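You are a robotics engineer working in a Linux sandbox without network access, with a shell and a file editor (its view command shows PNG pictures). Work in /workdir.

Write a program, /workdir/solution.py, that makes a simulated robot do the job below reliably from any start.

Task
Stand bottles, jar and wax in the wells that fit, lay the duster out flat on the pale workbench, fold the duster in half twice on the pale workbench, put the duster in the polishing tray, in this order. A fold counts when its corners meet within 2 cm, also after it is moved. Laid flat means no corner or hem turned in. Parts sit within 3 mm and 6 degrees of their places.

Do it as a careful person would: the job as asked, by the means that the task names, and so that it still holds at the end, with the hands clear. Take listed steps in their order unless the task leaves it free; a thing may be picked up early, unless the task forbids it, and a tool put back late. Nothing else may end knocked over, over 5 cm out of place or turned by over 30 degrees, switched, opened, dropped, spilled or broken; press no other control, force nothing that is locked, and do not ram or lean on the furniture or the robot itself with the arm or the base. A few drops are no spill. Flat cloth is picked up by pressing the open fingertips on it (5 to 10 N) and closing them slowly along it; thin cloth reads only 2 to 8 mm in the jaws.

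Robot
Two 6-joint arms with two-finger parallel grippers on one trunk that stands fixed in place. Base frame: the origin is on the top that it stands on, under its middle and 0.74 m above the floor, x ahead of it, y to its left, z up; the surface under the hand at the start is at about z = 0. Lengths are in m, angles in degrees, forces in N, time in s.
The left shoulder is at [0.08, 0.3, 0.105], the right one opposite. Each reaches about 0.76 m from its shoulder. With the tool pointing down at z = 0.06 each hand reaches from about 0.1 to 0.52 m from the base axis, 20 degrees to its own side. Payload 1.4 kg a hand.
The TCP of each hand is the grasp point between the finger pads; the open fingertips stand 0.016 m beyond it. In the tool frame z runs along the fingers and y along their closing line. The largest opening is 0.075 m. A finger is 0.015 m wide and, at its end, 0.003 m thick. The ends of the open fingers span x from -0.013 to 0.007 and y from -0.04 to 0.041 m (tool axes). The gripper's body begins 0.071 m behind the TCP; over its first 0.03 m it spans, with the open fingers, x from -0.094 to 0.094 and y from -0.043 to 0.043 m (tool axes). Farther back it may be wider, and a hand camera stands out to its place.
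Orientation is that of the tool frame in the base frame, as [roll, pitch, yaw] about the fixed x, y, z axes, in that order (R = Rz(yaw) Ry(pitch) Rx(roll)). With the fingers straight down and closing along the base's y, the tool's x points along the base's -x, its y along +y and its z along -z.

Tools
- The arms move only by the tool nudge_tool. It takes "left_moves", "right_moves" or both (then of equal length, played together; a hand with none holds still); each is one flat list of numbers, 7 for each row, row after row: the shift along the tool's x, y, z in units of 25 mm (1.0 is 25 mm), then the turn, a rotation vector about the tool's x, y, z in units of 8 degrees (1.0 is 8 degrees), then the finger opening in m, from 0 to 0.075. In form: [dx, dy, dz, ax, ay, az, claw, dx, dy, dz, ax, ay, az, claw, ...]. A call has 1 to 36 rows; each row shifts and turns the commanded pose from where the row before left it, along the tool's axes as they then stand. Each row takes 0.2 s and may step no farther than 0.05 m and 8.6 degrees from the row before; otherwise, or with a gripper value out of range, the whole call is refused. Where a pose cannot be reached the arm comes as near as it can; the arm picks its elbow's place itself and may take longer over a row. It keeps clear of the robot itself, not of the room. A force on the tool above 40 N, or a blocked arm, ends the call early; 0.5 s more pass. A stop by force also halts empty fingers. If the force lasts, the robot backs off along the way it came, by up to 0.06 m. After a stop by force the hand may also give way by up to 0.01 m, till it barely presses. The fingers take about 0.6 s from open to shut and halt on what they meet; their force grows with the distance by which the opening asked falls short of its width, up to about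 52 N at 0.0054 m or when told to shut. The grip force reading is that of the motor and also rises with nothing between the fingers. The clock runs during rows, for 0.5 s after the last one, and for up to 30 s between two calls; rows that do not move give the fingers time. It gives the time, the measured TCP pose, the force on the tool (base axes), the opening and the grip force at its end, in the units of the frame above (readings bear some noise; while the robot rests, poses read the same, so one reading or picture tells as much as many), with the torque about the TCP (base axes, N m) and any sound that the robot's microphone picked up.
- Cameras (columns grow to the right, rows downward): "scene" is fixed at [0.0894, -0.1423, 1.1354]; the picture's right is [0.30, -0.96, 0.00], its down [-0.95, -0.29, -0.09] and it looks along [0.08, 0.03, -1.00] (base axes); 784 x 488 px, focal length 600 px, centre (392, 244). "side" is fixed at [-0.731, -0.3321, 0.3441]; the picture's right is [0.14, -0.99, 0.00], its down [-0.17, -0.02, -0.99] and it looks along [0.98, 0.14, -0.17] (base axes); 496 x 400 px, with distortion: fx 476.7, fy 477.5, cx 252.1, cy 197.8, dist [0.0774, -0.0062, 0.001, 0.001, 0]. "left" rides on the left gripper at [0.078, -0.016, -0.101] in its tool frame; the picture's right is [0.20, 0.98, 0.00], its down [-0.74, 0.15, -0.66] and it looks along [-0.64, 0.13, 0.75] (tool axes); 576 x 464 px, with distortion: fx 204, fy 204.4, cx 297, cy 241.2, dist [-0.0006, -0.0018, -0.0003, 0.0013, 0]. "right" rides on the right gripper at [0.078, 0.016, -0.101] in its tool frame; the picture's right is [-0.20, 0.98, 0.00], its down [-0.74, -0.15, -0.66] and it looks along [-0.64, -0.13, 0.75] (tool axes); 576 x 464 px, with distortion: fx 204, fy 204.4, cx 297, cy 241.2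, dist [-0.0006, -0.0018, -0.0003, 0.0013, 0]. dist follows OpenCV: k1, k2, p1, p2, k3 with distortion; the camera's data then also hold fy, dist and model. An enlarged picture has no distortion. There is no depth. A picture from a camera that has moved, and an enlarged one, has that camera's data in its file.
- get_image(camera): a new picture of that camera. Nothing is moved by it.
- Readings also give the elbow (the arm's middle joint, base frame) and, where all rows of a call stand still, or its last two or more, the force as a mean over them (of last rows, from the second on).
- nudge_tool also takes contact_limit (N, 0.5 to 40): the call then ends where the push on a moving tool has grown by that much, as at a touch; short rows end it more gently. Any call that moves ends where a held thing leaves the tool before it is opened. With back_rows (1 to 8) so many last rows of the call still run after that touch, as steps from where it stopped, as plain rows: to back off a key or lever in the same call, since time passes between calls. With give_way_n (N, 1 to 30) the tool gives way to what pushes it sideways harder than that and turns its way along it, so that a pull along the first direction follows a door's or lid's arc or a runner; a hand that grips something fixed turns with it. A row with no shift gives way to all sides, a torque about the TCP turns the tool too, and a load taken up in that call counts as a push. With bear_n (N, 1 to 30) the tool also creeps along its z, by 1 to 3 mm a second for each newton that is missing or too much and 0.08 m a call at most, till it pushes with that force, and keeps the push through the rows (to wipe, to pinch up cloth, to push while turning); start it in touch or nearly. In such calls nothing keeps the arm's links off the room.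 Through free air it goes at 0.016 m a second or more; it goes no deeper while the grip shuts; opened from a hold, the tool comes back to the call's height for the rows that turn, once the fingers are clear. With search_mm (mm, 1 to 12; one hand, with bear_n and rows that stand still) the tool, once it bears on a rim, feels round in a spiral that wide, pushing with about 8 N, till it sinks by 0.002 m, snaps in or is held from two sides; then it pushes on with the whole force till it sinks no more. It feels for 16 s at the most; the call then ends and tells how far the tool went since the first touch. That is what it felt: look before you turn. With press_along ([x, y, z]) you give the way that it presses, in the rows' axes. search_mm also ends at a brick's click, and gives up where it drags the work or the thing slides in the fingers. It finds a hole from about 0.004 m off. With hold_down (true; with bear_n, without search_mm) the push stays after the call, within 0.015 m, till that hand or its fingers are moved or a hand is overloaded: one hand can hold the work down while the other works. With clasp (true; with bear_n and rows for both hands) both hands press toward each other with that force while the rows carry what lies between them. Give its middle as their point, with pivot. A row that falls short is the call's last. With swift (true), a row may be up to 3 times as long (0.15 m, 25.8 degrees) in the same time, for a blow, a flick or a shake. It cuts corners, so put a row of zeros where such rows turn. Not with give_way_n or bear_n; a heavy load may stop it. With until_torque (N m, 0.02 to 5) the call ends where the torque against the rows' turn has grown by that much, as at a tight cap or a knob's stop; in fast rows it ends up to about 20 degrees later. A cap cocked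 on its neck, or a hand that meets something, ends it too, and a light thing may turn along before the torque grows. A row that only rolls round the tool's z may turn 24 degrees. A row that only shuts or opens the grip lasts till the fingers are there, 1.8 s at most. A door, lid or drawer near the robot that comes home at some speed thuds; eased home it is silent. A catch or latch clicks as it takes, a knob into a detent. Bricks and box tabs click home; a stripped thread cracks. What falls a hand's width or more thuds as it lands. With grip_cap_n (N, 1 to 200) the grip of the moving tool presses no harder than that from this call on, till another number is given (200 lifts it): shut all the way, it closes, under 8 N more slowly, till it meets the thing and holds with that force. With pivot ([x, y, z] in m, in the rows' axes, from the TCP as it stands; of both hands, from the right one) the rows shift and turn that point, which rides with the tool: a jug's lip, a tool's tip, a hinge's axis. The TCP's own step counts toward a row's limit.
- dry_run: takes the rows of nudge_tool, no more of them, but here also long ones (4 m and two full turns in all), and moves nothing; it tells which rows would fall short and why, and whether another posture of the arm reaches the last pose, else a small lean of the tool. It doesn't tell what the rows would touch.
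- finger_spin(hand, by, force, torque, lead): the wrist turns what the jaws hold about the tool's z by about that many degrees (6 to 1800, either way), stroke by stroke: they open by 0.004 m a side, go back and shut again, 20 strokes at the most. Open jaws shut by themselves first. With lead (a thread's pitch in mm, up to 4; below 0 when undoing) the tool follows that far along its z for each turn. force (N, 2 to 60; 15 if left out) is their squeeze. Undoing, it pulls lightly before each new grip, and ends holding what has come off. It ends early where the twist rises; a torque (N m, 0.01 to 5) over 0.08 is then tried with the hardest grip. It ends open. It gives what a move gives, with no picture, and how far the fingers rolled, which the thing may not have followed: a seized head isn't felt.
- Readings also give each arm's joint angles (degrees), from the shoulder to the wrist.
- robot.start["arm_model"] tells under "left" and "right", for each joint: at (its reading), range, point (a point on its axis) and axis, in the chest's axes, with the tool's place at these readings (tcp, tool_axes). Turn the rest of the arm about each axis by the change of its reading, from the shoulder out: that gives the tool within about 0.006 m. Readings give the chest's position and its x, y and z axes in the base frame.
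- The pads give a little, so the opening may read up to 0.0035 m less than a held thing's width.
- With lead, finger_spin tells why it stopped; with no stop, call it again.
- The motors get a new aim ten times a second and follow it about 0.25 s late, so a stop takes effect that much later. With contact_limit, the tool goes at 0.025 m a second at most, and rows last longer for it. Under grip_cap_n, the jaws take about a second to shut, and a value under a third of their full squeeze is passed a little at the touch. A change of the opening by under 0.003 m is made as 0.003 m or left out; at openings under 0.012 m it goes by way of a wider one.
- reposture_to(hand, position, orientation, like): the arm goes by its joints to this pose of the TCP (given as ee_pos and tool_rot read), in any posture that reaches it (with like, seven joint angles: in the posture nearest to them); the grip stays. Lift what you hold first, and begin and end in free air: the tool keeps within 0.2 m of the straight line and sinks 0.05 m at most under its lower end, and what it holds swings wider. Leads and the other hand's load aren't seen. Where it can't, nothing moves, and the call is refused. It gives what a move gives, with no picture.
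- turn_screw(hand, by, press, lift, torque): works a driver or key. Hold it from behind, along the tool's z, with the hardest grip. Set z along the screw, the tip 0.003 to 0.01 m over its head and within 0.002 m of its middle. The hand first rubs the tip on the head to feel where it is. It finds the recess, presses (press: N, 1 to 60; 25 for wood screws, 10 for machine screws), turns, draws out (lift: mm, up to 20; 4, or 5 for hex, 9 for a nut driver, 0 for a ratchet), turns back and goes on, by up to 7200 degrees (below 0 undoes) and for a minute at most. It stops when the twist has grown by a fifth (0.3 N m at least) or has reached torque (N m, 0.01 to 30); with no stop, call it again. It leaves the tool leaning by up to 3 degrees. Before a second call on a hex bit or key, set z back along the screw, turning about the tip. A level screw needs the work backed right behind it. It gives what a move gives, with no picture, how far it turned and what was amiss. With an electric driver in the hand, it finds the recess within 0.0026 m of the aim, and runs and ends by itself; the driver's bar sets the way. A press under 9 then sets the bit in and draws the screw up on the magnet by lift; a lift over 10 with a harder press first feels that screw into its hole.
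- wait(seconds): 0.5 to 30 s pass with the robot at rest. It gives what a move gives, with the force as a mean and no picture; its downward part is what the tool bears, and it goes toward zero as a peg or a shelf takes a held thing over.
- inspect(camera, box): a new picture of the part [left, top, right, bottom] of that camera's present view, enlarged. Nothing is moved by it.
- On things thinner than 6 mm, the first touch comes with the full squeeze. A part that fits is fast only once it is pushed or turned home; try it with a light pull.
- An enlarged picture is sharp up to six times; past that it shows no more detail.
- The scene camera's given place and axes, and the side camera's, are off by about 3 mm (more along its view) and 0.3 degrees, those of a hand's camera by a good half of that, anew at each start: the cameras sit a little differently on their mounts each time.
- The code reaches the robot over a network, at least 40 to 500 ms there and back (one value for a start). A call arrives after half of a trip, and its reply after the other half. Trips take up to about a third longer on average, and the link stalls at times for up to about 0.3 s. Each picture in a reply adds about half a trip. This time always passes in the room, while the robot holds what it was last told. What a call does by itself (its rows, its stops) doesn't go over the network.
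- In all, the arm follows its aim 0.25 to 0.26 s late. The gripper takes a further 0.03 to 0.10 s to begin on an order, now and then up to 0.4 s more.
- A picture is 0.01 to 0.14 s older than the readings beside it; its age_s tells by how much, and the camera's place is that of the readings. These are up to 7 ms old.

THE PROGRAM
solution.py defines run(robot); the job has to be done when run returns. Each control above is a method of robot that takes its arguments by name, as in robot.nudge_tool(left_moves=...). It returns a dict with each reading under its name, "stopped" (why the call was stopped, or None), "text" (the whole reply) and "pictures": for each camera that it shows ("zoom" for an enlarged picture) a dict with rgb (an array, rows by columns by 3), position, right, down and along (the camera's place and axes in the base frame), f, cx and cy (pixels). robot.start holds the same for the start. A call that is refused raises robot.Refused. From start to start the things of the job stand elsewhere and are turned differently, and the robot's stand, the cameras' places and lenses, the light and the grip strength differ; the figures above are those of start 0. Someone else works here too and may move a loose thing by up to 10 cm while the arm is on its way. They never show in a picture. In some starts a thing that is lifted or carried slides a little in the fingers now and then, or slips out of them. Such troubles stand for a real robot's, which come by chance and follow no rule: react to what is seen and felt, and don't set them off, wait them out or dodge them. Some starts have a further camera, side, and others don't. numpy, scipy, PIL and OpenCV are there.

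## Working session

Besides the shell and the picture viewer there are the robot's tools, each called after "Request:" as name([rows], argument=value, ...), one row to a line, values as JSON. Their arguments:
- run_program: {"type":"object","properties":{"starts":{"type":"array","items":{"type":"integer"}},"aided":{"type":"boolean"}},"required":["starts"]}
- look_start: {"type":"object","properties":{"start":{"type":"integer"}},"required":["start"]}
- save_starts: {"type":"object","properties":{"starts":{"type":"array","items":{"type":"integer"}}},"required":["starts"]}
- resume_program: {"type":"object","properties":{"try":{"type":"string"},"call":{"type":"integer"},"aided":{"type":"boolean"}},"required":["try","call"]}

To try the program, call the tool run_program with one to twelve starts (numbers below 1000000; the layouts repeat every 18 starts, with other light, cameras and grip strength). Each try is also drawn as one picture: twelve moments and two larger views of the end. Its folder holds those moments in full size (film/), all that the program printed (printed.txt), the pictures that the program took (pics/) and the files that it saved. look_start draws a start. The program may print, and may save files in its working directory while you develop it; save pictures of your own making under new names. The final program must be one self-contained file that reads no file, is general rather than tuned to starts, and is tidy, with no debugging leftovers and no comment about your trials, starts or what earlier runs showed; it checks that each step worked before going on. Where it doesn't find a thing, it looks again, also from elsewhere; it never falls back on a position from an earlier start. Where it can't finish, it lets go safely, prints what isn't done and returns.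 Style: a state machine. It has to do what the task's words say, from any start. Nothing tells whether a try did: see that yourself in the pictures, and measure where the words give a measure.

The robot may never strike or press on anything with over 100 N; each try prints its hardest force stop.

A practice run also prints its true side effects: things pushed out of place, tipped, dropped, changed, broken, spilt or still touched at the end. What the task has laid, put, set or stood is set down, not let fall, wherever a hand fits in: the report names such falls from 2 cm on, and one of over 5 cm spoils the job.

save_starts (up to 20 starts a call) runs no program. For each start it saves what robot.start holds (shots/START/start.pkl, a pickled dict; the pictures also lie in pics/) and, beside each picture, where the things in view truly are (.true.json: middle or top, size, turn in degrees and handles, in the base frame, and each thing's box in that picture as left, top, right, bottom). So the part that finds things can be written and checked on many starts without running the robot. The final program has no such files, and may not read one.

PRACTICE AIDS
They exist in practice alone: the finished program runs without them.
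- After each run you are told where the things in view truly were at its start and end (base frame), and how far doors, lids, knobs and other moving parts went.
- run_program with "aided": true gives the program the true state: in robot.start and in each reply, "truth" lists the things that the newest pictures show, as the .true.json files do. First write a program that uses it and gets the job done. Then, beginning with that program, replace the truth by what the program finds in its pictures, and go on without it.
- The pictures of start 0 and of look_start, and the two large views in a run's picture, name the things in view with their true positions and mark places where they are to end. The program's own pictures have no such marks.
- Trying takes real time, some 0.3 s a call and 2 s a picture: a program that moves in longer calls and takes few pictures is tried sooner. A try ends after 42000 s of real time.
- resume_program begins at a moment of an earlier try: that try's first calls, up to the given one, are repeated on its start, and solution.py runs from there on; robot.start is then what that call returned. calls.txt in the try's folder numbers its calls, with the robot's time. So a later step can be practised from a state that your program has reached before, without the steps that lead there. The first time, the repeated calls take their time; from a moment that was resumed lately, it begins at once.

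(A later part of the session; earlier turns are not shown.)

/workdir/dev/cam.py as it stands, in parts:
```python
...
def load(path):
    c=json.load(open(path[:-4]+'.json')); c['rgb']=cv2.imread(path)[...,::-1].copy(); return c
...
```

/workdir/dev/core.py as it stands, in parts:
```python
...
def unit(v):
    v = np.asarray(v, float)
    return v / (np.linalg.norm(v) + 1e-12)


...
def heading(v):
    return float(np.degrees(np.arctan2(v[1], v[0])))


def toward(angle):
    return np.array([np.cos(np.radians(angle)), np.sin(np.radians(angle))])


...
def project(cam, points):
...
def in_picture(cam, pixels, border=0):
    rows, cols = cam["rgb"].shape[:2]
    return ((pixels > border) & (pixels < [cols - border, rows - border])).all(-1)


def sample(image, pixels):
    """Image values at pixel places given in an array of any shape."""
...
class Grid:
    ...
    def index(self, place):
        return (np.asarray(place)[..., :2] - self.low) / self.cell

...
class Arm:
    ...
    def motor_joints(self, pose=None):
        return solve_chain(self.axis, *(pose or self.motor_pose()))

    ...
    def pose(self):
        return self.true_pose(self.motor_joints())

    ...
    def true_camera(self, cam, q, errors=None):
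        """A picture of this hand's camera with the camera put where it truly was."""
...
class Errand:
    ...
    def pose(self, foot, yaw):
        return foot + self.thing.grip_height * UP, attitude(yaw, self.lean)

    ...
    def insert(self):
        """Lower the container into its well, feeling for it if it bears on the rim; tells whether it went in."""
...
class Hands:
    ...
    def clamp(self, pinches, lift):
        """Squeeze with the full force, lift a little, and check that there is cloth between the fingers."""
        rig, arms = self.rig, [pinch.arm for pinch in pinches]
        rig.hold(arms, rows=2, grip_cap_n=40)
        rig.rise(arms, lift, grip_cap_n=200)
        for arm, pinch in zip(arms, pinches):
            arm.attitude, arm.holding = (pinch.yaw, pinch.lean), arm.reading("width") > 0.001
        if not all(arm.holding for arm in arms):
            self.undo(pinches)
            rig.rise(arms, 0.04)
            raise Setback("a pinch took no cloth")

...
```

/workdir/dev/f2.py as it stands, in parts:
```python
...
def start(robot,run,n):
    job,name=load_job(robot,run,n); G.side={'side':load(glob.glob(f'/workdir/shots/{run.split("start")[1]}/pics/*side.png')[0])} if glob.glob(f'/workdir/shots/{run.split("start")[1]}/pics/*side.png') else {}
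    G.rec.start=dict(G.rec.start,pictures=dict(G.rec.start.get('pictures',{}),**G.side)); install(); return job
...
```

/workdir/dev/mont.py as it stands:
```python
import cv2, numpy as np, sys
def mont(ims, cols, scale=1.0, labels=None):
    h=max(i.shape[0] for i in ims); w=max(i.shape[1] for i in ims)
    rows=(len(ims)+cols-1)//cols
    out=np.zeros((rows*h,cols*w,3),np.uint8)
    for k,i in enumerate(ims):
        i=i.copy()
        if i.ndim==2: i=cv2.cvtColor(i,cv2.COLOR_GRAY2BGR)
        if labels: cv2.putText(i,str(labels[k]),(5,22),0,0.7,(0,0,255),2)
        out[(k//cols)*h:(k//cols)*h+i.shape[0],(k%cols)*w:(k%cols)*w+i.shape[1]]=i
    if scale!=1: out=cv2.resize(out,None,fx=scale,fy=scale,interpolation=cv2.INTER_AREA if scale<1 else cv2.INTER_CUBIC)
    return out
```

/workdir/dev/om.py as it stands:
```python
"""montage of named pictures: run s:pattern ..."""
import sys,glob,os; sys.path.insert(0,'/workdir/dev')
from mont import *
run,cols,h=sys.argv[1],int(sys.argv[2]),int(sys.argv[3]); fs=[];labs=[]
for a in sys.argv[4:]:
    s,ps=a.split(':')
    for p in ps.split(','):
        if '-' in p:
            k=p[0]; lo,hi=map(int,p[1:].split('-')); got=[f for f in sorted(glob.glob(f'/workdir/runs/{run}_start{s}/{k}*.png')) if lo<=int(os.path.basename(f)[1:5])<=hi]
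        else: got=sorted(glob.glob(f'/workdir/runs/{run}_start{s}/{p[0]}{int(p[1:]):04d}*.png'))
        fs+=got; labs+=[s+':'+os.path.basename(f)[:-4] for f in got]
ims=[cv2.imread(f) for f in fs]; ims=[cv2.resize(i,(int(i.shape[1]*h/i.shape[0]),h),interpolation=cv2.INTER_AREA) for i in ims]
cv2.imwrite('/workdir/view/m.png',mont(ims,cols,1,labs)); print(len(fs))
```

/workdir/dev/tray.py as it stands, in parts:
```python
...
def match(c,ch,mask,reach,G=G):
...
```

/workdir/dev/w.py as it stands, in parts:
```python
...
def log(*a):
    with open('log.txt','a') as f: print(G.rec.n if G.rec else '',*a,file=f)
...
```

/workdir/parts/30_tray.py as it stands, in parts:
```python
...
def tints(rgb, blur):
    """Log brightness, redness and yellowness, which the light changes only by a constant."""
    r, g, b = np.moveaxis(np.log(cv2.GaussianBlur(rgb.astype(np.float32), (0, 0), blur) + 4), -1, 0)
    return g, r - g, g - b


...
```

View /workdir/view/m.png

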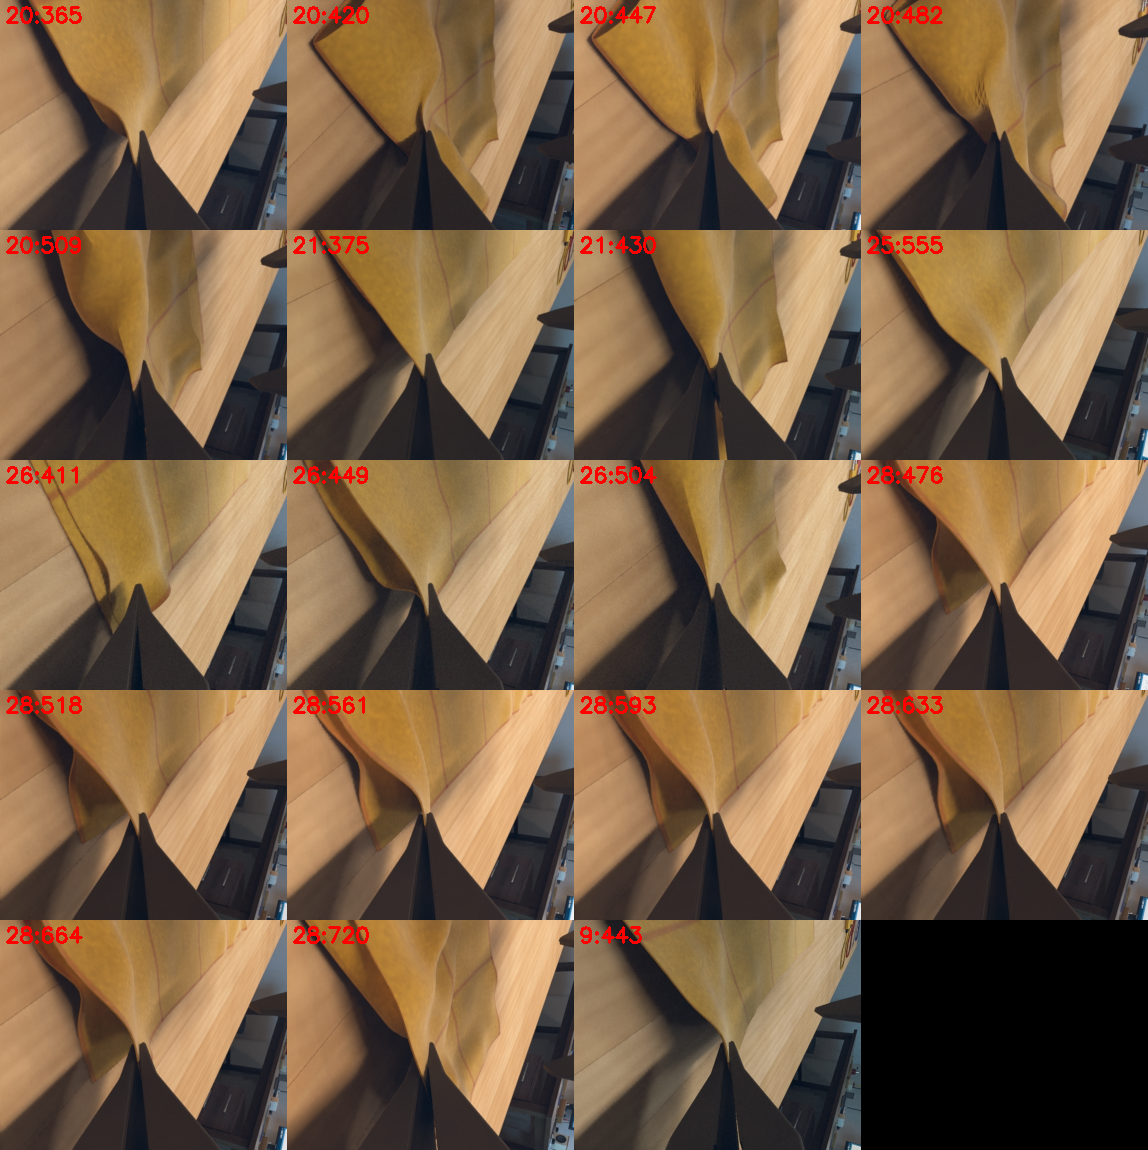

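```bash
cd /workdir; cat dev/tun2.py | head -40; cat dev/h.py | head -60
```

```text
from tun import *
def tunnel(outer,along,cam):
    insets, heights = np.arange(-0.012, 0.1, 0.0005), np.arange(-0.028, 0.034, 0.0005)
    feet = outer - insets[:, None] * along
    wall = np.dstack(np.broadcast_arrays(feet[:, :1], feet[:, 1:], heights))
    rgb=sample(cam["rgb"], project(cam, wall)); yellow = tints(rgb, 1.0)[2]
    wood, weave = np.median(yellow[:10]), np.median(yellow[insets > 0.06, -30:])
    cloth = yellow - np.minimum.accumulate(yellow, 1) > (weave - wood) / 4
    span = np.flatnonzero(cloth[:, heights < 0.02].any(1))
    edge = ndimage.uniform_filter1d(ndimage.median_filter(heights[cloth[span].argmax(1)], 7), 11)
    sides = np.array([np.minimum.accumulate(edge), np.minimum.accumulate(edge[::-1])[::-1]])
    clear = edge - sides.max(0)
    k = int(np.median(np.flatnonzero(clear >= 0.6 * clear.max())))
    a=rgb.transpose(1,0,2)[::-1,:,::-1].copy()
    for u,h in zip(span,edge): a[len(heights)-1-int((h+0.028)/0.0005),u]=(0,255,0)
    cv2.line(a,(int(span[k]),100),(int(span[k]),124),(255,0,0),1)
    return a,clear.max()
if __name__=='__main__':
    ims=[];labs=[]
    for run,n,cam,outer,along,mouth,C in looks([f'120_start{s}' for s in(20,21,25,26,28)]):
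        a,h=tunnel(outer,along,cam); ims.append(cv2.resize(a,None,fx=1.4,fy=1.4)); labs.append(f'{run[9:]}:{n} h{1000*h:.0f}')
    cv2.imwrite('/workdir/view/m.png',mont(ims,4,1,labs))
"""dev harness: counting wrapper, checkpoints, picture dumps"""
import sys,pickle,json,glob,os,time; sys.path.insert(0,'/workdir/dev')
import numpy as np, cv2
np.set_printoptions(precision=3,suppress=True,linewidth=170)
class Rec:
    def __init__(s,robot,n=0,save=True):
        s.r=robot; s.n=n; s.start=robot.start; s.Refused=robot.Refused; s.truth={}; s.save=save; s.clock=0; s.readings=None; s.note(robot.start)
    def note(s,rep):
        for t in rep.get('truth') or []:
            if t['name'] not in s.truth or ('centre' in t)==('centre' in s.truth[t['name']]): s.truth[t['name']]=t
        s.clock=rep.get('clock',getattr(s,'clock',0))
    def __getattr__(s,name):
        if name.startswith('__'): raise AttributeError(name)
        def call(**k):
            rep=getattr(s.r,name)(**k); s.n+=1; s.note(rep); s.last=rep
            if s.save and name in('get_image','inspect'):
                c=list(rep['pictures'].values())[0]; f=f"v{s.n:04d}_{k['camera']}{'z' if name=='inspect' else ''}"
                cv2.imwrite(f+'.png',c['rgb'][...,::-1])
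                json.dump({**{a:(b.tolist() if hasattr(b,'tolist') else b) for a,b in c.items() if a!='rgb'},'truth':rep.get('truth'),'r':getattr(s,'readings',None)},open(f+'.json','w'))
            if name in('nudge_tool','wait'):
                odd=[l for l in rep['text'].split('\n') if l.strip() and not l.startswith(('clock','left_','right_','chest','left joints','right joints','stops so far'))]
                if odd: print(f'   !{s.n}',' | '.join(odd)[:330])
            if name in('nudge_tool','wait'): s.readings={a:b for a,b in rep.items() if a.startswith(('left','right'))}
            return rep
        return call
def checkpoint(rig,obj,tag=''):
    rec=rig.robot; rig.robot=None
    pickle.dump((rig,obj,rec.n,rec.truth),open(f'ck{rec.n:04d}.pkl','wb')); rig.robot=rec; print('CK',rec.n,tag,'t=%.0f'%rec.clock)
def restore(robot,run,n):
    rig,obj,n,tr=pickle.load(open(f'/workdir/runs/{run}/ck{n:04d}.pkl','rb')); rig.robot=Rec(robot,n); rig.robot.truth=tr; return rig,obj
def load(f):
    c=json.load(open(f[:-4]+'.json')); c['rgb']=cv2.imread(f)[...,::-1].copy()
    for k in('position','right','down','along'): c[k]=np.array(c[k])
    return c
```

```bash
cd /workdir; head -22 dev/tun.py; cat > dev/under.py <<'E'
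from w import *
from mont import *
import re
def shots(runs,tag):
    for run in runs:
        d=f'/workdir/runs/{run}'
        cks=sorted(glob.glob(d+'/ck*.pkl')) or ['/workdir/runs/085_start9/ck0330.pkl']
        for l in open(d+'/log.txt'):
            m=re.match(r'(\d+) +'+tag+' (.*)',l)
            if m:
                g=glob.glob(f'{d}/v{int(m[1]):04d}_[lr]*z.png')
                if not g: continue
                job=pickle.load(open(cks[-1],'rb'))[0]; cam=load(g[0]); name=os.path.basename(g[0])[6:-5]
                arm=job.rig.arms[name=='right']; job.rig.reply=cam['r']
                yield run.split('start')[1]+':'+m[1],job,arm,arm.true_camera(cam,arm.motor_joints()),l
if __name__=='__main__':
  ims=[];labs=[]
  for lab,job,arm,cam,l in shots([f'120_start{s}' for s in(20,21,25,26,28)]+['123_start9'],'shut'):
    tip=arm.tip()
    if tip[0]<0.33: continue
    R=arm.pose()[1]; inward=unit(R[:2,2]); along=toward(heading(inward)-90*job.room.open_side)
    a,b=np.meshgrid(np.arange(0.03,-0.06,-0.0005),np.arange(0.03,-0.06,-0.0005),indexing='ij')
    P=tip[:2]+a[...,None]*along+b[...,None]*inward
    rgb=sample(cam['rgb'],project(cam,np.dstack([P,0*a+0.002]))); y=tints(rgb,1.0)[2]
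    im=np.hstack([rgb[...,::-1],cv2.cvtColor(np.clip(y*255,0,255).astype(np.uint8),cv2.COLOR_GRAY2BGR)])
    for dx in(0,180): cv2.circle(im,(60+dx,60),2,(0,0,255),-1)
    ims.append(im); labs.append(lab)
  cv2.imwrite('/workdir/view/m.png',mont(ims,3,1,labs))
E
dev/py dev/under.py; grep -n "def tints" -A12 parts/30_tray.py; grep -n "def finger_mask" -A12 parts/*.py
```

```text
"""rectified mouths of logged tunnel looks"""
from t13 import *
from mont import mont
import re
def looks(runs):
    for run in runs:
        for l in open(f'/workdir/runs/{run}/log.txt'):
            m=re.match(r'(\d+) +tunnel (\S+) corner (\S+) h (\S+) outer (\S+) (\S+)',l)
            if not m: continue
            n=int(m[1]); cks=[int(f[-8:-4]) for f in glob.glob(f'/workdir/runs/{run}/ck*.pkl') if int(f[-8:-4])<n]
            f=glob.glob(f'/workdir/runs/{run}/v{n:04d}_*z.png')
            if not cks or not f: continue
            job=ck(run,max(cks))[0]; cam=load(f[0]); r=json.load(open(f[0][:-3]+'json'))['r']; job.rig.reply=r; arm=job.folder.far
            cam=arm.true_camera(cam,arm.motor_joints()); R=arm.pose()[1]; along=unit(-R[:2,0])
            yield run,n,cam,np.array(eval(m[5]))/1000,along,np.array(eval(m[2]))/1000,np.array(eval(m[6]))/1000
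if __name__=='__main__':
    ims=[];labs=[]
    for run,n,cam,outer,along,mouth,C in looks([f'120_start{s}' for s in(20,21,25,26,28)]):
        insets,heights=np.arange(-0.012,0.1,0.0005),np.arange(-0.018,0.034,0.0005); feet=outer-insets[:,None]*along
        wall=np.dstack(np.broadcast_arrays(feet[:,:1],feet[:,1:],heights)); rgb=sample(cam['rgb'],project(cam,wall)); t=tints(rgb,0.8)
        a=rgb.transpose(1,0,2)[::-1,:,::-1].copy(); y=np.clip((t[2]-np.median(t[2][:,:8]))*200+100,0,255).astype(np.uint8).T[::-1]; g=np.clip((t[0]-np.median(t[0][:,:8]))*110+230,0,255).astype(np.uint8).T[::-1]
        u=int((((outer-mouth)@along)+0.012)/0.0005); cv2.line(a,(u,70),(u,104),(255,0,0),1)
64:def tints(rgb, blur):
65-    """Log brightness, redness and yellowness, which the light changes only by a constant."""
66-    r, g, b = np.moveaxis(np.log(cv2.GaussianBlur(rgb.astype(np.float32), (0, 0), blur) + 4), -1, 0)
67-    return g, r - g, g - b
68-
69-
70-def edge_layers(rgb, blur):
71-    """The two images in which the tray's edges are sought: brightness and warmth."""
72-    light, red, yellow = tints(rgb, blur)
73-    return np.dstack([np.exp(light) / 100, 3 * red + 1.5 * yellow])
74-
75-
76-class Edges:
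parts/30_tray.py:280:def finger_mask(rgb):
parts/30_tray.py-281-    """The dark grey gripper in the lower part of a hand picture."""
parts/30_tray.py-282-    smooth = cv2.GaussianBlur(rgb.astype(np.float32), (0, 0), 1.5)
parts/30_tray.py-283-    most, least = smooth.max(2), smooth.min(2)
parts/30_tray.py-284-    mask = (most - least < 0.22 * most + 3) & (most < 110)
parts/30_tray.py-285-    mask[:int(0.41 * len(mask))] = False
parts/30_tray.py-286-    return cv2.dilate(mask.astype(np.uint8), np.ones((9, 9), np.uint8))
parts/30_tray.py-287-
parts/30_tray.py-288-
parts/30_tray.py-289-def image_normals(cam, points, normals):
parts/30_tray.py-290-    """Unit vectors in the picture across level edges, on the side of their normals."""
parts/30_tray.py-291-    pixels = project(cam, points)
parts/30_tray.py-292-    across = (project(cam, points + 1e-4 * np.cross(normals, UP)) - pixels)[:, ::-1] * [1, -1]
```

View /workdir/view/m.png

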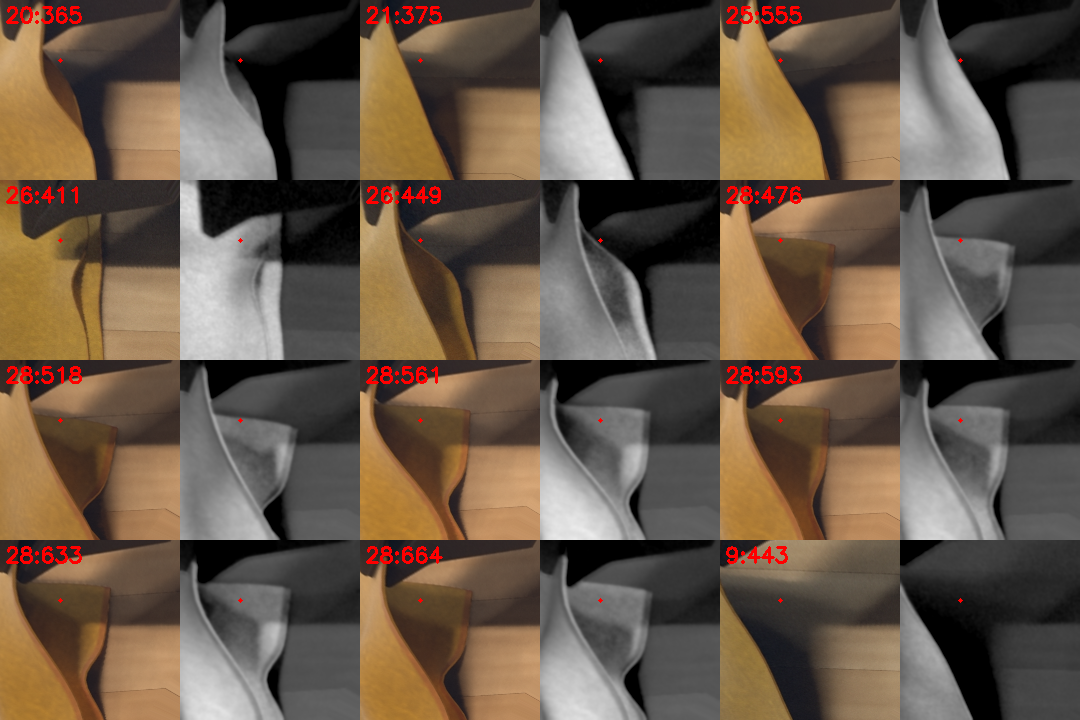

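```bash
cd /workdir; for s in 19 20 21 23 25 26 28 32; do echo "## $s"; grep -v hardest runs/120_start$s/log.txt | awk '/== fold_again/{f=1} f&&/(see|push|XX)/{print; n++} n>3{exit}' | cut -c1-175; done
```

```text
## 19
453 see [[381,-155,5],[383,-154,1],[384,205,1],[383,201,2]] 0.5 top 0.006 share 0.50 [174,356,176,354] stray 4 [1,2,4,1] whole 1 [4, 360, 356, 359, 355, 4]
453 push [('[291,25]', '[-7,152]', -90, 0)]
464 see [[339,-25,5],[341,-24,1],[399,327,1],[398,323,2]] 0.51 top 0.006 share 0.49 [172,352,178,348] stray 4 [0,3,4,1] whole 1 [4, 357, 352, 355, 351, 4]
464 push [('[279,165]', '[34,22]', -90, 0)]
## 20
330 see [[373,213,1],[377,-145,1],[377,-144,2],[373,207,2]] 0.52 top 0.006 share 0.50 [359,178,355,173] stray 5 [1,4,3,2] whole 1 [358, 357, 6, 1, 352, 351]
330 push [('[294,26]', '[-15,150]', -90, 0)]
341 see [[361,352,1],[360,-1,1],[359,-1,2],[361,346,2]] 0.52 top 0.008 share 0.50 [176,352,176,354] stray 3 [2,3,3,0] whole 1 [353, 353, 6, 1, 347, 347]
391 see [[373,103,1],[373,83,10],[376,99,2],[373,97,1]] 0.27 top 0.018 share 0.25 [175,178,181,176] stray 3 [2,3,2,3] whole 1 [21, 5, 5, 18, 16, 3]
## 21
342 see [[382,210,1],[386,-147,1],[385,-146,2],[383,208,1]] 0.52 top 0.005 share 0.50 [355,176,352,176] stray 4 [2,1,4,2] whole 1 [357, 356, 2, 1, 355, 354]
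342 push [('[290,25]', '[-10,150]', -90, 0)]
350 see [[372,352,1],[375,-2,1],[374,0,2],[373,350,1]] 0.49 top 0.006 share 0.49 [353,175,350,178] stray 4 [3,2,4,4] whole 1 [354, 352, 2, 2, 352, 350]
402 see [[392,108,1],[385,91,20],[386,102,3],[392,106,1]] 0.27 top 0.02 share 0.25 [177,174,174,176] stray 3 [2,3,2,3] whole 1 [26, 8, 2, 20, 25, 7]
## 23
363 see [[379,-150,1],[380,-139,1],[351,179,16],[377,205,16]] 0.5 top 0.02 share 0.49 [171,354,171,353] stray 5 [3,5,1,2] whole 1 [11, 330, 355, 319, 344, 36]
363 push [('[292,24]', '[-8,156]', -90, 0)]
374 see [[358,-6,2],[360,5,1],[369,305,16],[372,336,1]] 0.47 top 0.023 share 0.46 [173,341,176,314] stray 9 [0,4,9,2] whole 1 [11, 311, 342, 300, 331, 34]
375 see [[358,-6,2],[360,5,1],[369,305,16],[372,336,1]] 0.47 top 0.023 share 0.46 [173,341,176,314] stray 9 [0,4,9,2] whole 1 [11, 311, 342, 300, 331, 34]
## 25
495 see [[391,202,1],[389,197,8],[388,-155,5],[388,-150,1]] 0.5 top 0.014 share 0.50 [176,357,173,353] stray 5 [1,5,3,1] whole 1 [8, 357, 352, 352, 347, 6]
495 push [('[291,22]', '[-9,156]', -90, 0)]
506 see [[393,339,1],[390,334,8],[365,-13,5],[365,-8,1]] 0.51 top 0.014 share 0.49 [176,350,176,350] stray 6 [1,6,3,2] whole 1 [9, 353, 348, 347, 342, 6]
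519   XX Setback("the corner's two layers did not stand up") < scoop < take_end < fold_strip < fold_again
## 26
378 see [[379,208,1],[378,206,1],[382,-151,1],[381,-142,5]] 0.51 top 0.009 share 0.50 [356,173,357,177] stray 4 [3,1,3,4] whole 1 [2, 359, 350, 357, 348, 9]
378 push [('[295,26]', '[-16,151]', -90, 0)]
387 see [[364,352,1],[363,349,1],[368,-5,1],[367,4,5]] 0.51 top 0.007 share 0.49 [352,171,354,178] stray 5 [4,1,3,5] whole 1 [3, 357, 348, 354, 345, 9]
414   XX Setback('the fingers did not get all layers') < bite < scoop < take_end < fold_strip < fold_again
## 28
442 see [[373,-157,2],[369,-155,1],[376,197,2],[379,194,7]] 0.51 top 0.015 share 0.50 [179,353,174,356] stray 5 [1,5,4,2] whole 1 [4, 354, 351, 352, 349, 6]
442 push [('[290,22]', '[-9,155]', -90, 0)]
453 see [[360,-10,2],[355,-9,1],[373,340,2],[377,336,7]] 0.5 top 0.015 share 0.50 [178,351,177,353] stray 6 [1,5,6,3] whole 1 [5, 350, 346, 349, 345, 7]
479   XX Setback('the fingers did not get all layers') < bite < scoop < take_end < fold_strip < fold_again
## 32
414 see [[372,-155,3],[375,-152,4],[372,202,6],[372,195,1]] 0.5 top 0.015 share 0.49 [352,172,354,173] stray 5 [1,2,3,4] whole 1 [4, 357, 350, 354, 347, 8]
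414 push [('[291,24]', '[-7,152]', -90, 0)]
426 see [[365,-9,3],[368,-5,4],[368,344,5],[368,337,1]] 0.51 top 0.014 share 0.45 [352,187,346,145] stray 23 [1,4,8,23] whole 1 [5, 353, 346, 349, 342, 8]
431 see [[365,-9,3],[368,-5,4],[368,344,5],[368,337,1]] 0.51 top 0.014 share 0.45 [187,346,145,352] stray 22 [5,9,21,0] whole 1 [5, 353, 346, 349, 342, 8]
```

```bash
cd /workdir; python3 dev/sq.py 120 18,19,20,21,23,25,26,28,32,35,40,48 | cut -c1-900
```

```text
## 18 <park> <fetch> 209:.17 T 224:.21 i12 248:.25 i17 275:.52 i23 299:.59 i26 322:.57 i23 345:.58 i23 370:.79 O31 392:.66 G34 416:.95[355,349,347,338]s18z12 O33 440:.70 G33 462:.96[353,349,348,344]s24z9 W W O33
## 19 <park> <fetch> 200:.23 T 216:.28 X(pinch took no) 236:.33 i25 262:.72 i23 285:.66 i34 309:.74 X(pinch took no) O33 347:.42 X(pinch took no) X(pinch took no) 383:.41 X(pinch took no) 402:.42 G33 435:.99[353,350,352,353]s4z5 <fold> <fold2> 453:.50[174,356,176,354]s4g[4,4] <fold2> 464:.49[172,352,178,348]s4g[4,4] <fold2> 473:.49[172,357,177,343]s7g[4,4] 474:.49 i34 497:.75 X(pinch took no) 516:.72 G33 549:.89 G34
## 20 <park> <fetch> 194:.27 T 209:.24 G29 235:.41 X(free way for) i24 263:.83 O34 286:.66(part) G33 312:1.00[356,351,355,356]s4z1 <fold> 313:1.00[357,351,354,356]s4z1 <fold2> 330:.50[359,178,355,173]s5g[1,6] <fold2> 341:.50[176,352,176,354]s3g[1,6] <stow> 391:.25[175,178,181,176]s3g21 <stow> 399:.25[174,178,181,175]s3g21 X(fingers did not) <stow> 428:.25[166,179,184,174]s9g27 X(fingers did not) <stow> 455:.25[174,167,177,182]s5g31 <stow> 463:.25[174,167,179,185]s6g30 X(fingers did not) <stow> 490:.24[168,182,185,159]s10g40 <return> 518:.25[161,166,203,186]s14g55 <park> <fetch> 521:.24 T
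## 21 <park> <fetch> 209:.11 T 226:.30 G31 257:.94[319,352,358,346]s25z1 X(pinch took no) 277:.94[334,349,351,344]s7z1 O34 298:.72 G33 324:.99[352,351,354,351]s5z1 <fold> <fold2> 342:.50[355,176,352,176]s4g[1,2] <fold2> 350:.49[353,175,350,178]s4g[2,2] <stow> 402:.25[177,174,174,176]s3g26 <stow> 411:.25[178,174,173,176]s4g25 <return> 439:.23[165,171,162,176]s8g23 <park> <fetch> 442:.22 T 460:.31 i13 483:.36 i18
## 23 <park> <fetch> 199:.13 T X(free way for) <fetch> T 220:.26 X(pinch took no) i30 264:.45 X(free way for) i26 291:.75 O34 313:.44 G31 346:.98[352,352,352,347]s5z2 <fold> 347:.98[352,352,351,347]s5z2 <fold2> 363:.49[171,354,171,353]s5g[11,36] <fold2> 374:.46[173,341,176,314]s9g[11,34] 375:.46 G35 410:.56 G34 442:.58 i33 465:.88 G34 X(pinch took no)
## 25 <park> <fetch> 190:.15 T 207:.19 G29 233:.90 i27 257:.74 X(pinch took no) 276:.73 O28 300:.59 X(pinch took no) 318:.58 G28 344:.83 O32 366:.49 G32 391:.93[354,327,344,345]s17z12 W 404:.95[354,340,345,341]s14z12 W 417:.95[354,340,344,342]s14z12 W 428:.95[353,340,345,341]s14z12 O34 451:.73 G34 477:.98[347,351,350,353]s9z10 <fold> 478:.98[347,351,350,353]s8z10 <fold2> 495:.50[176,357,173,353]s5g[6,8] <fold2> 506:.49[176,350,176,350]s6g[6,9] <fold2> 522:.50[179,355,172,353]s6g[5,9] <fold2> 530:.49[175,355,176,347]s6g[5,8] <stow> 581:.25[176,192,176,169]s17g27
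## 26 <park> <fetch> 197:.18 T 215:.26 i23 242:.64 i21 266:.65 X(pinch took no) 288:.66 i28 313:.80 O34 335:.61 G33 360:.98[352,355,351,348]s6z4 <fold> <fold2> 378:.50[356,173,357,177]s4g[2,9] <fold2> 387:.49[352,171,354,178]s5g[3,9] X(fingers did not) <fold2> 419:.49[172,354,177,356]s5g[2,7] <fold2> 427:.49[172,350,178,355]s5g[3,8] <stow> 476:.25[177,176,181,175]s4g8 <stow> 486:.25[175,177,180,176]s4g9 <return> 513:.25[164,194,191,161]s18g35 <park>
## 28 <park> <fetch> 210:.17(part) T X(pinch took no) <fetch> 229:.19(part) T X(pinch took no) <fetch> 248:.20(part) T 263:.31 G30 292:.72 i24 316:.71 i26 341:.75 O30 363:.65 G29 389:.93[346,355,355,320]s24z1 W 399:.97[350,350,352,352]s33z1 G28 423:.98[350,350,355,351]s7z8 <fold> 424:.98[350,350,356,351]s7z8 <fold2> 442:.50[179,353,174,356]s5g[4,6] <fold2> 453:.50[178,351,177,353]s6g[5,7] X(fingers did not) <fold2> 484:.50[180,354,174,355]s6g[7,7] <fold2> 494:.50[179,351,176,353]s5g[7,7] X(fingers did not) <fold2> 526:.50[180,356,174,355]s6g[7,7] <fold2> 535:.50[179,352,176,353]s6g[6,6] X(fingers did not) <fold2> 569:.50[181,352,174,356]s6g[4,8] X(fingers did not) <fold2> 601:.50[179,358,175,355]s6g[3,8] <fold2> 609:.50[178,352,177,353]s6g[3,7] X(fingers did not) <fold2> 641:.50[180,353,175,355]s6g[3,7] <stow> 688:.26[177,182,180,177]s8g237 <stow> 698:.25[177,180,178,176]s9g236 <return> 
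## 32 <park> <fetch> 223:.23 T 241:.16 i21 267:.27 i26 G28 314:.87 G26 341:.96[338,347,354,351]s16z20 W 350:.96[339,346,353,352]s7z16 O33 372:.77 G33 396:.97[353,349,347,353]s7z11 <fold> 397:.97[352,348,347,353]s7z11 <fold2> 414:.49[352,172,354,173]s5g[4,8] <fold2> 426:.45[352,187,346,145]s23g[5,8] 431:.45 G33 457:.52 i34 481:.89 O34 504:.76 G34
## 35 <park> <fetch> 190:.16 T 208:.25 i20 232:.24 i31 260:.48 i30 286:.82 G34 O33 334:.72 G32 358:.91[343,335,352,322]s13z3 O33 380:.71 G33 404:.97[344,350,351,352]s5z5 O32 426:.72 G32 451:.93[344,355,353,322]s15z4 G30 478:.95[341,353,353,339]s8z4 W 492:.96[345,355,351,338]s5z4 G28
## 40 <park> <fetch> 218:.08 T 233:.26 i17 257:.54 X(pinch took no) 276:.55 X(pinch took no) 296:.57 i28 321:.50 X(pinch took no) 341:.49 X(pinch took no) G34 385:.59 i34 407:.89 G34 431:.96[351,346,350,343]s10z4 W W O30 479:.69 G32 502:.98[354,356,350,344]s5z5 G30 531:.85 G27
## 48 <park> <fetch> 190:.15 T 205:.21 G31 235:.29 G27 260:.76 O34 282:.67 G33 307:.93[347,354,351,317]s8z3 O32 328:.74 G33 353:.89 G30 378:.94[341,350,347,341]s18z1 W W G33 431:.97[353,351,344,353]s15z3 W W G33 478:.97[353,351,343,353]s15z3 W 490:.97[353,351,343,353]s14z3 W O32 525:.73 G33
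```

```bash
cd /workdir; python3 - <<'E'
import sys,glob,cv2; sys.path.insert(0,'/workdir/dev')
from mont import *
ims=[];labs=[]
for s,n in((25,391),(35,358),(35,451),(21,257),(28,389),(48,307),(48,353),(40,431),(18,416),(32,341),(35,478),(48,378)):
    im=cv2.imread(f'runs/120_start{s}/o{n:04d}.png'); h,w=im.shape[:2]
    im=im[int(h*.52):,int(w*.22):]; ims.append(cv2.resize(im,(420,int(420*im.shape[0]/im.shape[1])))[:200]); labs.append(f'{s}:{n}')
cv2.imwrite('view/m.png',mont(ims,3,1,labs))
E
```

```text
(no output)
```

View /workdir/view/m.png

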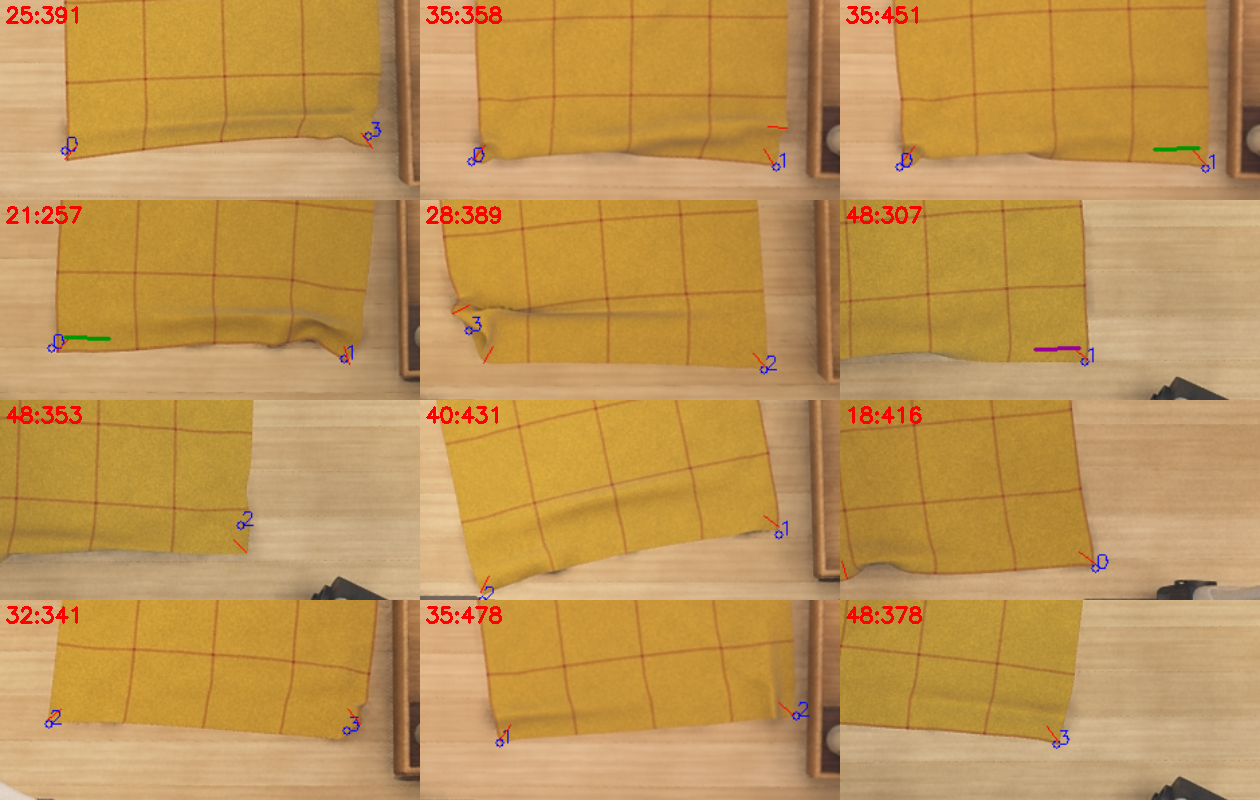

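```bash
cd /workdir; ls runs/120_start32 | grep -E "04(2[3-9]|3[01])"; python3 dev/om.py 120 3 300 32:o426,v426,v431; python3 - <<'E'
import sys; sys.path.insert(0,'/workdir/dev')
from w import *
import glob
out=[]
for f in sorted(glob.glob('/workdir/shots/*/start.pkl'),key=lambda f:int(f.split('/')[3])):
    st=pickle.load(open(f,'rb')); c=st['pictures']['scene']; s=int(f.split('/')[3]); side=-1 if s%18 in(0,12) else 1
    ys=np.arange(0.2,0.8,0.005); r=[]
    for x in(0.17,0.36):
        ok=in_picture(c,project(c,np.array([[x,side*y,0] for y in ys])),2); r.append(int(1000*ys[ok].max()) if ok.any() else 0)
    out.append((s,*r))
print(sorted(out,key=lambda r:min(r[1:]))[:20],len(out))
E
```

```text
ck0426.pkl
o0426.png
o0431.png
v0423_scenez.json
v0423_scenez.png
v0426_left.json
v0426_left.png
v0428_scenez.json
v0428_scenez.png
v0431_left.json
v0431_left.png
3
[(22, 800, 525), (34, 675, 580), (17, 610, 595), (35, 645, 595), (1, 800, 605), (33, 800, 605), (25, 800, 620), (16, 635, 710), (11, 685, 670), (28, 800, 685), (15, 800, 695), (32, 695, 800), (7, 800, 710), (30, 730, 755), (3, 735, 800), (10, 800, 750), (29, 800, 770), (24, 785, 775), (12, 780, 795), (20, 790, 780)] 36
```

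View /workdir/view/m.png

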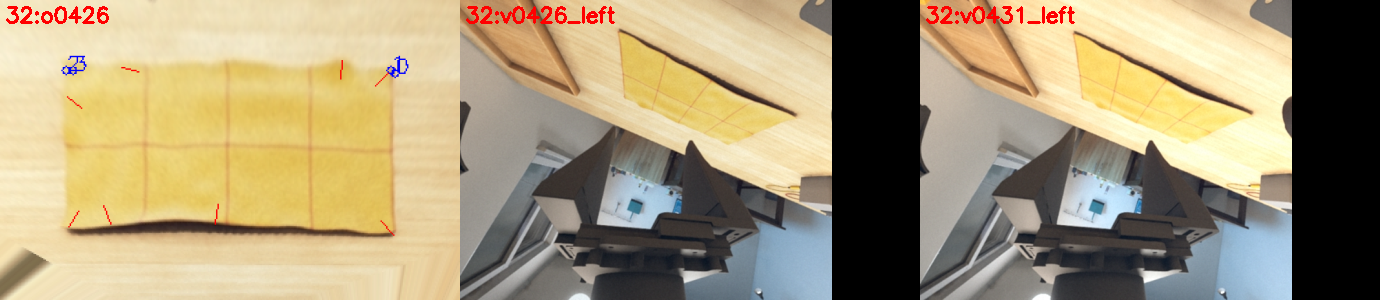

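```bash
cd /workdir; python3 dev/om.py 120 3 330 32:v423,v428 20:v284-286; grep -v hardest runs/120_start32/log.txt | awk '$1>=413 && $1<=432' | cut -c1-200; grep -n "XX" runs/120_start{20,23}/log.txt | grep -i "free way" | cut -c1-220
```

```text
3
414 see [[372,-155,3],[375,-152,4],[372,202,6],[372,195,1]] 0.5 top 0.015 share 0.49 [352,172,354,173] stray 5 [1,2,3,4] whole 1 [4, 357, 350, 354, 347, 8]
414 push [('[291,24]', '[-7,152]', -90, 0)]
421 == fold_again t=814 wall 2094 cpu 32
426 see [[365,-9,3],[368,-5,4],[368,344,5],[368,337,1]] 0.51 top 0.014 share 0.45 [352,187,346,145] stray 23 [1,4,8,23] whole 1 [5, 353, 346, 349, 342, 8]
426 == spread_duster t=824 wall 2103 cpu 32
431 see [[365,-9,3],[368,-5,4],[368,344,5],[368,337,1]] 0.51 top 0.014 share 0.45 [187,346,145,352] stray 22 [5,9,21,0] whole 1 [5, 353, 346, 349, 342, 8]
431 take [('l', '[243,330]', -91, 0, 'c3:125'), ('r', '[226,7]', 88, 0, 'c0:139')]
runs/120_start20/log.txt:41:236   XX Setback('no free way for the right arm') < travel < come_down < take < step < spread_duster
runs/120_start23/log.txt:37:199   XX Setback('no free way for the left arm') < travel < come_down < take < toss < fetch_duster
runs/120_start23/log.txt:55:265   XX Setback('no free way for the right arm') < travel < come_down < take < step < spread_duster
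```

View /workdir/view/m.png

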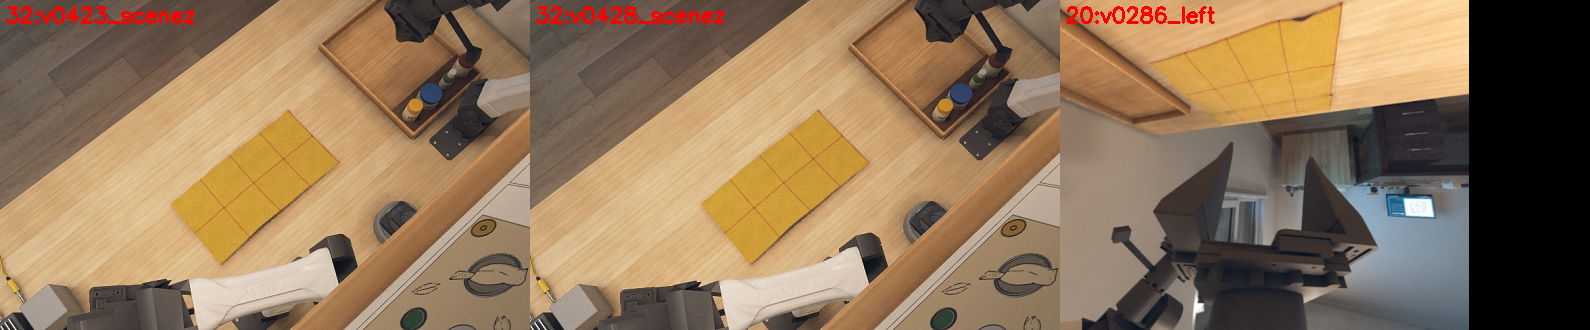

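```bash
cd /workdir; python3 - <<'E'
import sys,glob,re,cv2,os; sys.path.insert(0,'/workdir/dev')
from mont import *
import collections
ims=[];labs=[]; st=collections.Counter()
for d in sorted(glob.glob('/workdir/runs/120_start*')):
    L=[l for l in open(d+'/log.txt') if 'hardest' not in l]
    for k,l in enumerate(L):
        m=re.match(r'(\d+) take (.*)',l)
        if m:
            nxt=next(x for x in L[k+1:] if 'XX' in x or 'widths' in x); bad='no cloth' in nxt
            P=eval(m[2])
            if len(P)==2: st[(max(abs(p[3]) for p in P)//15*15,bad)]+=1
            if bad:
                print(d[-2:],l.strip()[:130],[x.strip()[:90] for x in L[k+1:L.index(nxt)]][:1])
                f=f'{d}/o{int(m[1]):04d}.png'
                if os.path.exists(f): im=cv2.imread(f); ims.append(cv2.resize(im,(300,int(300*im.shape[0]/im.shape[1])))[:260]); labs.append(d[-2:]+':'+m[1])
print(sorted(st.items()))
cv2.imwrite('view/m.png',mont(ims,6,1,labs))
E
```

```text
19 216 take [('l', '[326,223]', -104, 0, 'c3:35'), ('r', '[276,-26]', 75, 5, 'c1:14')] []
19 309 take [('l', '[228,196]', -89, 0, 'c2:37'), ('r', '[229,-130]', 90, 0, 'c1:36')] ['317    ! stopped in row 1 (right hand): the held thing left the tool; the commanded pose i']
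19 347 take [('l', '[358,196]', -91, 0, 'c2:31'), ('r', '[348,-125]', 88, 0, 'c1:33')] []
19 366 take [('l', '[361,198]', -97, 0, 'c2:33'), ('r', '[320,-122]', 82, 0, 'c1:33')] []
19 383 take [('l', '[367,198]', -103, 0, 'c2:35'), ('r', '[288,-114]', 76, 0, 'c1:32')] []
19 497 take [('l', '[421,188]', -89, 0, 'c2:52'), ('r', '[426,-136]', 90, -5, 'c1:53')] []
21 257 take [('l', '[164,170]', -2, 0, 'c0:40'), ('r', '[474,161]', 42, 40, 'c3:48')] []
23 220 take [('l', '[320,187]', -92, 0, 'c3:28'), ('r', '[312,-27]', 87, 20, 'c1:24')] []
23 497 take [('l', '[147,187]', 1, 10, 'c2:41'), ('r', '[420,198]', 46, 40, 'c3:47')] []
25 257 take [('l', '[474,126]', -97, 15, 'c3:47'), ('r', '[436,-154]', 82, 5, 'c0:47')] []
25 300 take [('l', '[387,186]', -97, 0, 'c1:34'), ('r', '[356,-63]', 82, 5, 'c0:27')] []
26 266 take [('l', '[202,-57]', 2, 0, 'c2:45'), ('r', '[483,-73]', 92, 30, 'c1:34')] []
28 210 take [('l', '[262,600]', 56, 0, 'c1:48')] ['216    ! stopped in row 3 (left hand): the force on the tool passed its limit at 50 N (the']
28 229 take [('l', '[270,586]', 53, 0, 'c1:63')] []
40 257 take [('l', '[454,120]', -83, 10, 'c0:75'), ('r', '[477,-59]', 96, 20, 'c1:30')] ['268    ! stopped in row 1 (right hand): the held thing left the tool; the commanded pose i']
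40 276 take [('l', '[451,126]', -91, 25, 'c0:82'), ('r', '[208,95]', -1, 0, 'c3:57')] []
40 321 take [('l', '[211,175]', -87, 0, 'c3:15'), ('r', '[224,-134]', 92, 0, 'c1:94')] []
40 341 take [('l', '[210,172]', -90, 0, 'c3:16'), ('r', '[210,-143]', 89, 0, 'c1:77')] []
[((0, False), 65), ((0, True), 9), ((15, False), 24), ((15, True), 4), ((30, False), 18), ((30, True), 3)]
```

View /workdir/view/m.png

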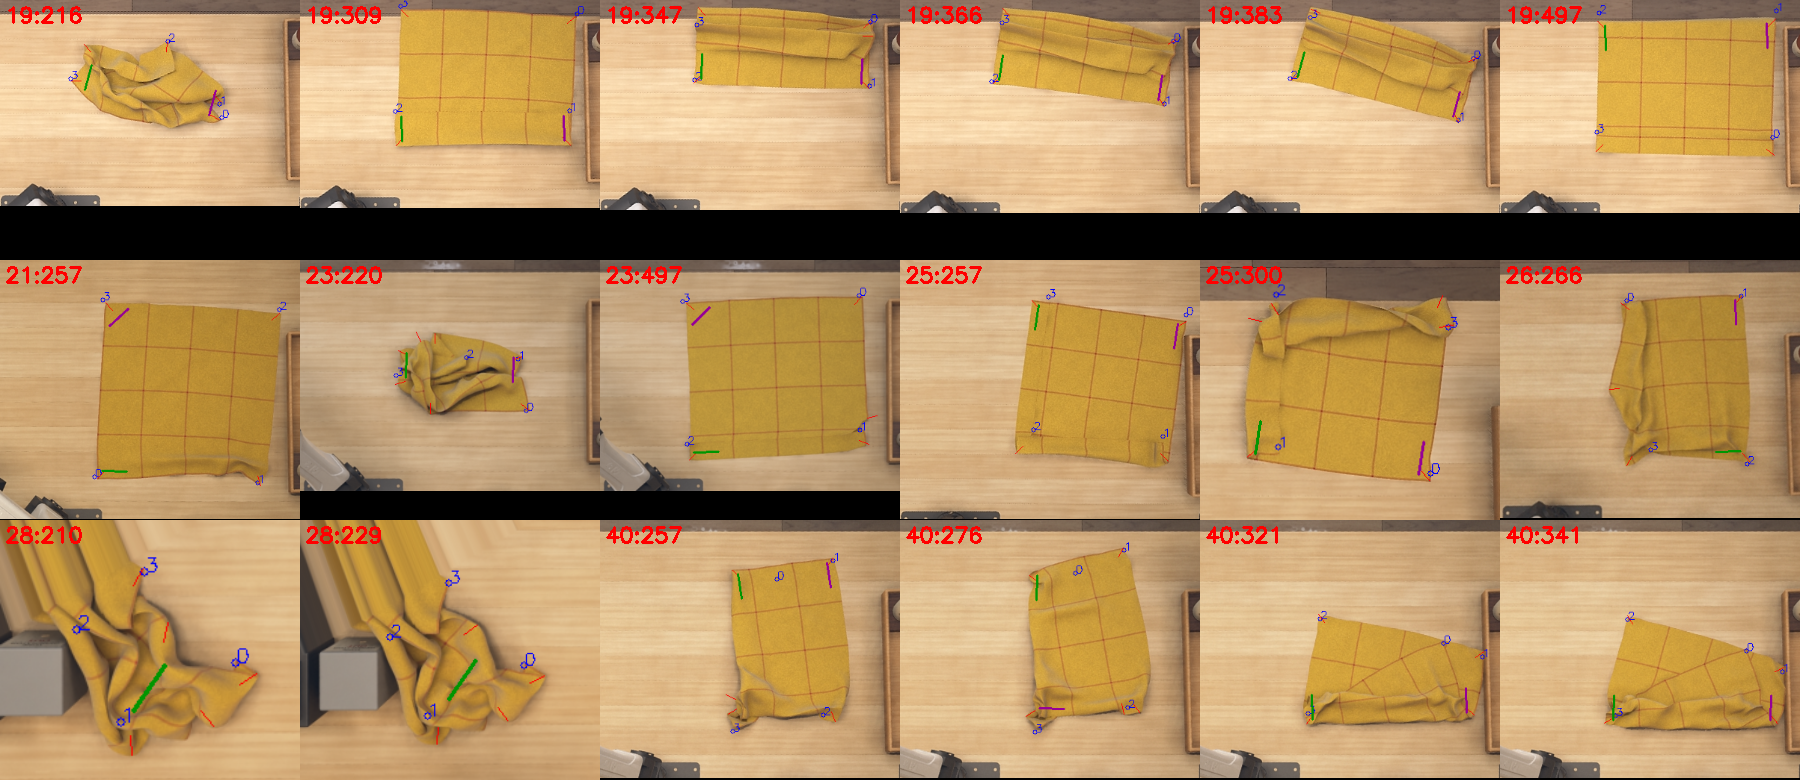

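```bash
cd /workdir; grep -v "top \[" runs/120_start28/log.txt | awk '$1>=200 && $1<=232' | cut -c1-330; grep -h "limit at" runs/120_start*/log.txt | cut -c1-200; grep -c . runs/120_start28/calls.txt; sed -n '211,218p' runs/120_start28/calls.txt | cut -c1-260; python3 dev/om.py 120 3 330 28:v205-210
```

```text
205 slid [288,-292] 271 front 0.558
205 == fetch_duster t=283 wall 313 cpu 21
210 see [[290,507,1],[225,631,1],[325,679,1],[389,606,1]] 0.23 top 0.071 share 0.17 [180,200,19,154] stray 92 [11,5,15,3] whole 0 [140, 175, 140, 110, 165, 97]
210 toss
210 take [('l', '[262,600]', 56, 0, 'c1:48')]
216    ! stopped in row 3 (left hand): the force on the tool passed its limit at 50 N (the readings are from after the stop); the commanded pose is now the measured one
222   XX Setback('a pinch took no cloth') < clamp < take < toss < fetch_duster
222 == fetch_duster t=312 wall 401 cpu 22
229 see [[289,507,1],[225,631,1],[325,679,1],[395,603,1]] 0.24 top 0.068 share 0.19 [161,241,40,170] stray 96 [15,6,10,4] whole 0 [139, 175, 143, 110, 172, 103]
229 toss
229 take [('l', '[270,586]', 53, 0, 'c1:63')]
216    ! stopped in row 3 (left hand): the force on the tool passed its limit at 50 N (the readings are from after the stop); the commanded pose is now the measured one
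729
211 290.9 s nudge_tool
212 291.9 s nudge_tool
213 292.7 s nudge_tool
214 293.6 s nudge_tool
215 294.4 s nudge_tool
216 295.4 s nudge_tool
217 302.7 s nudge_tool
218 303.7 s nudge_tool
4
```

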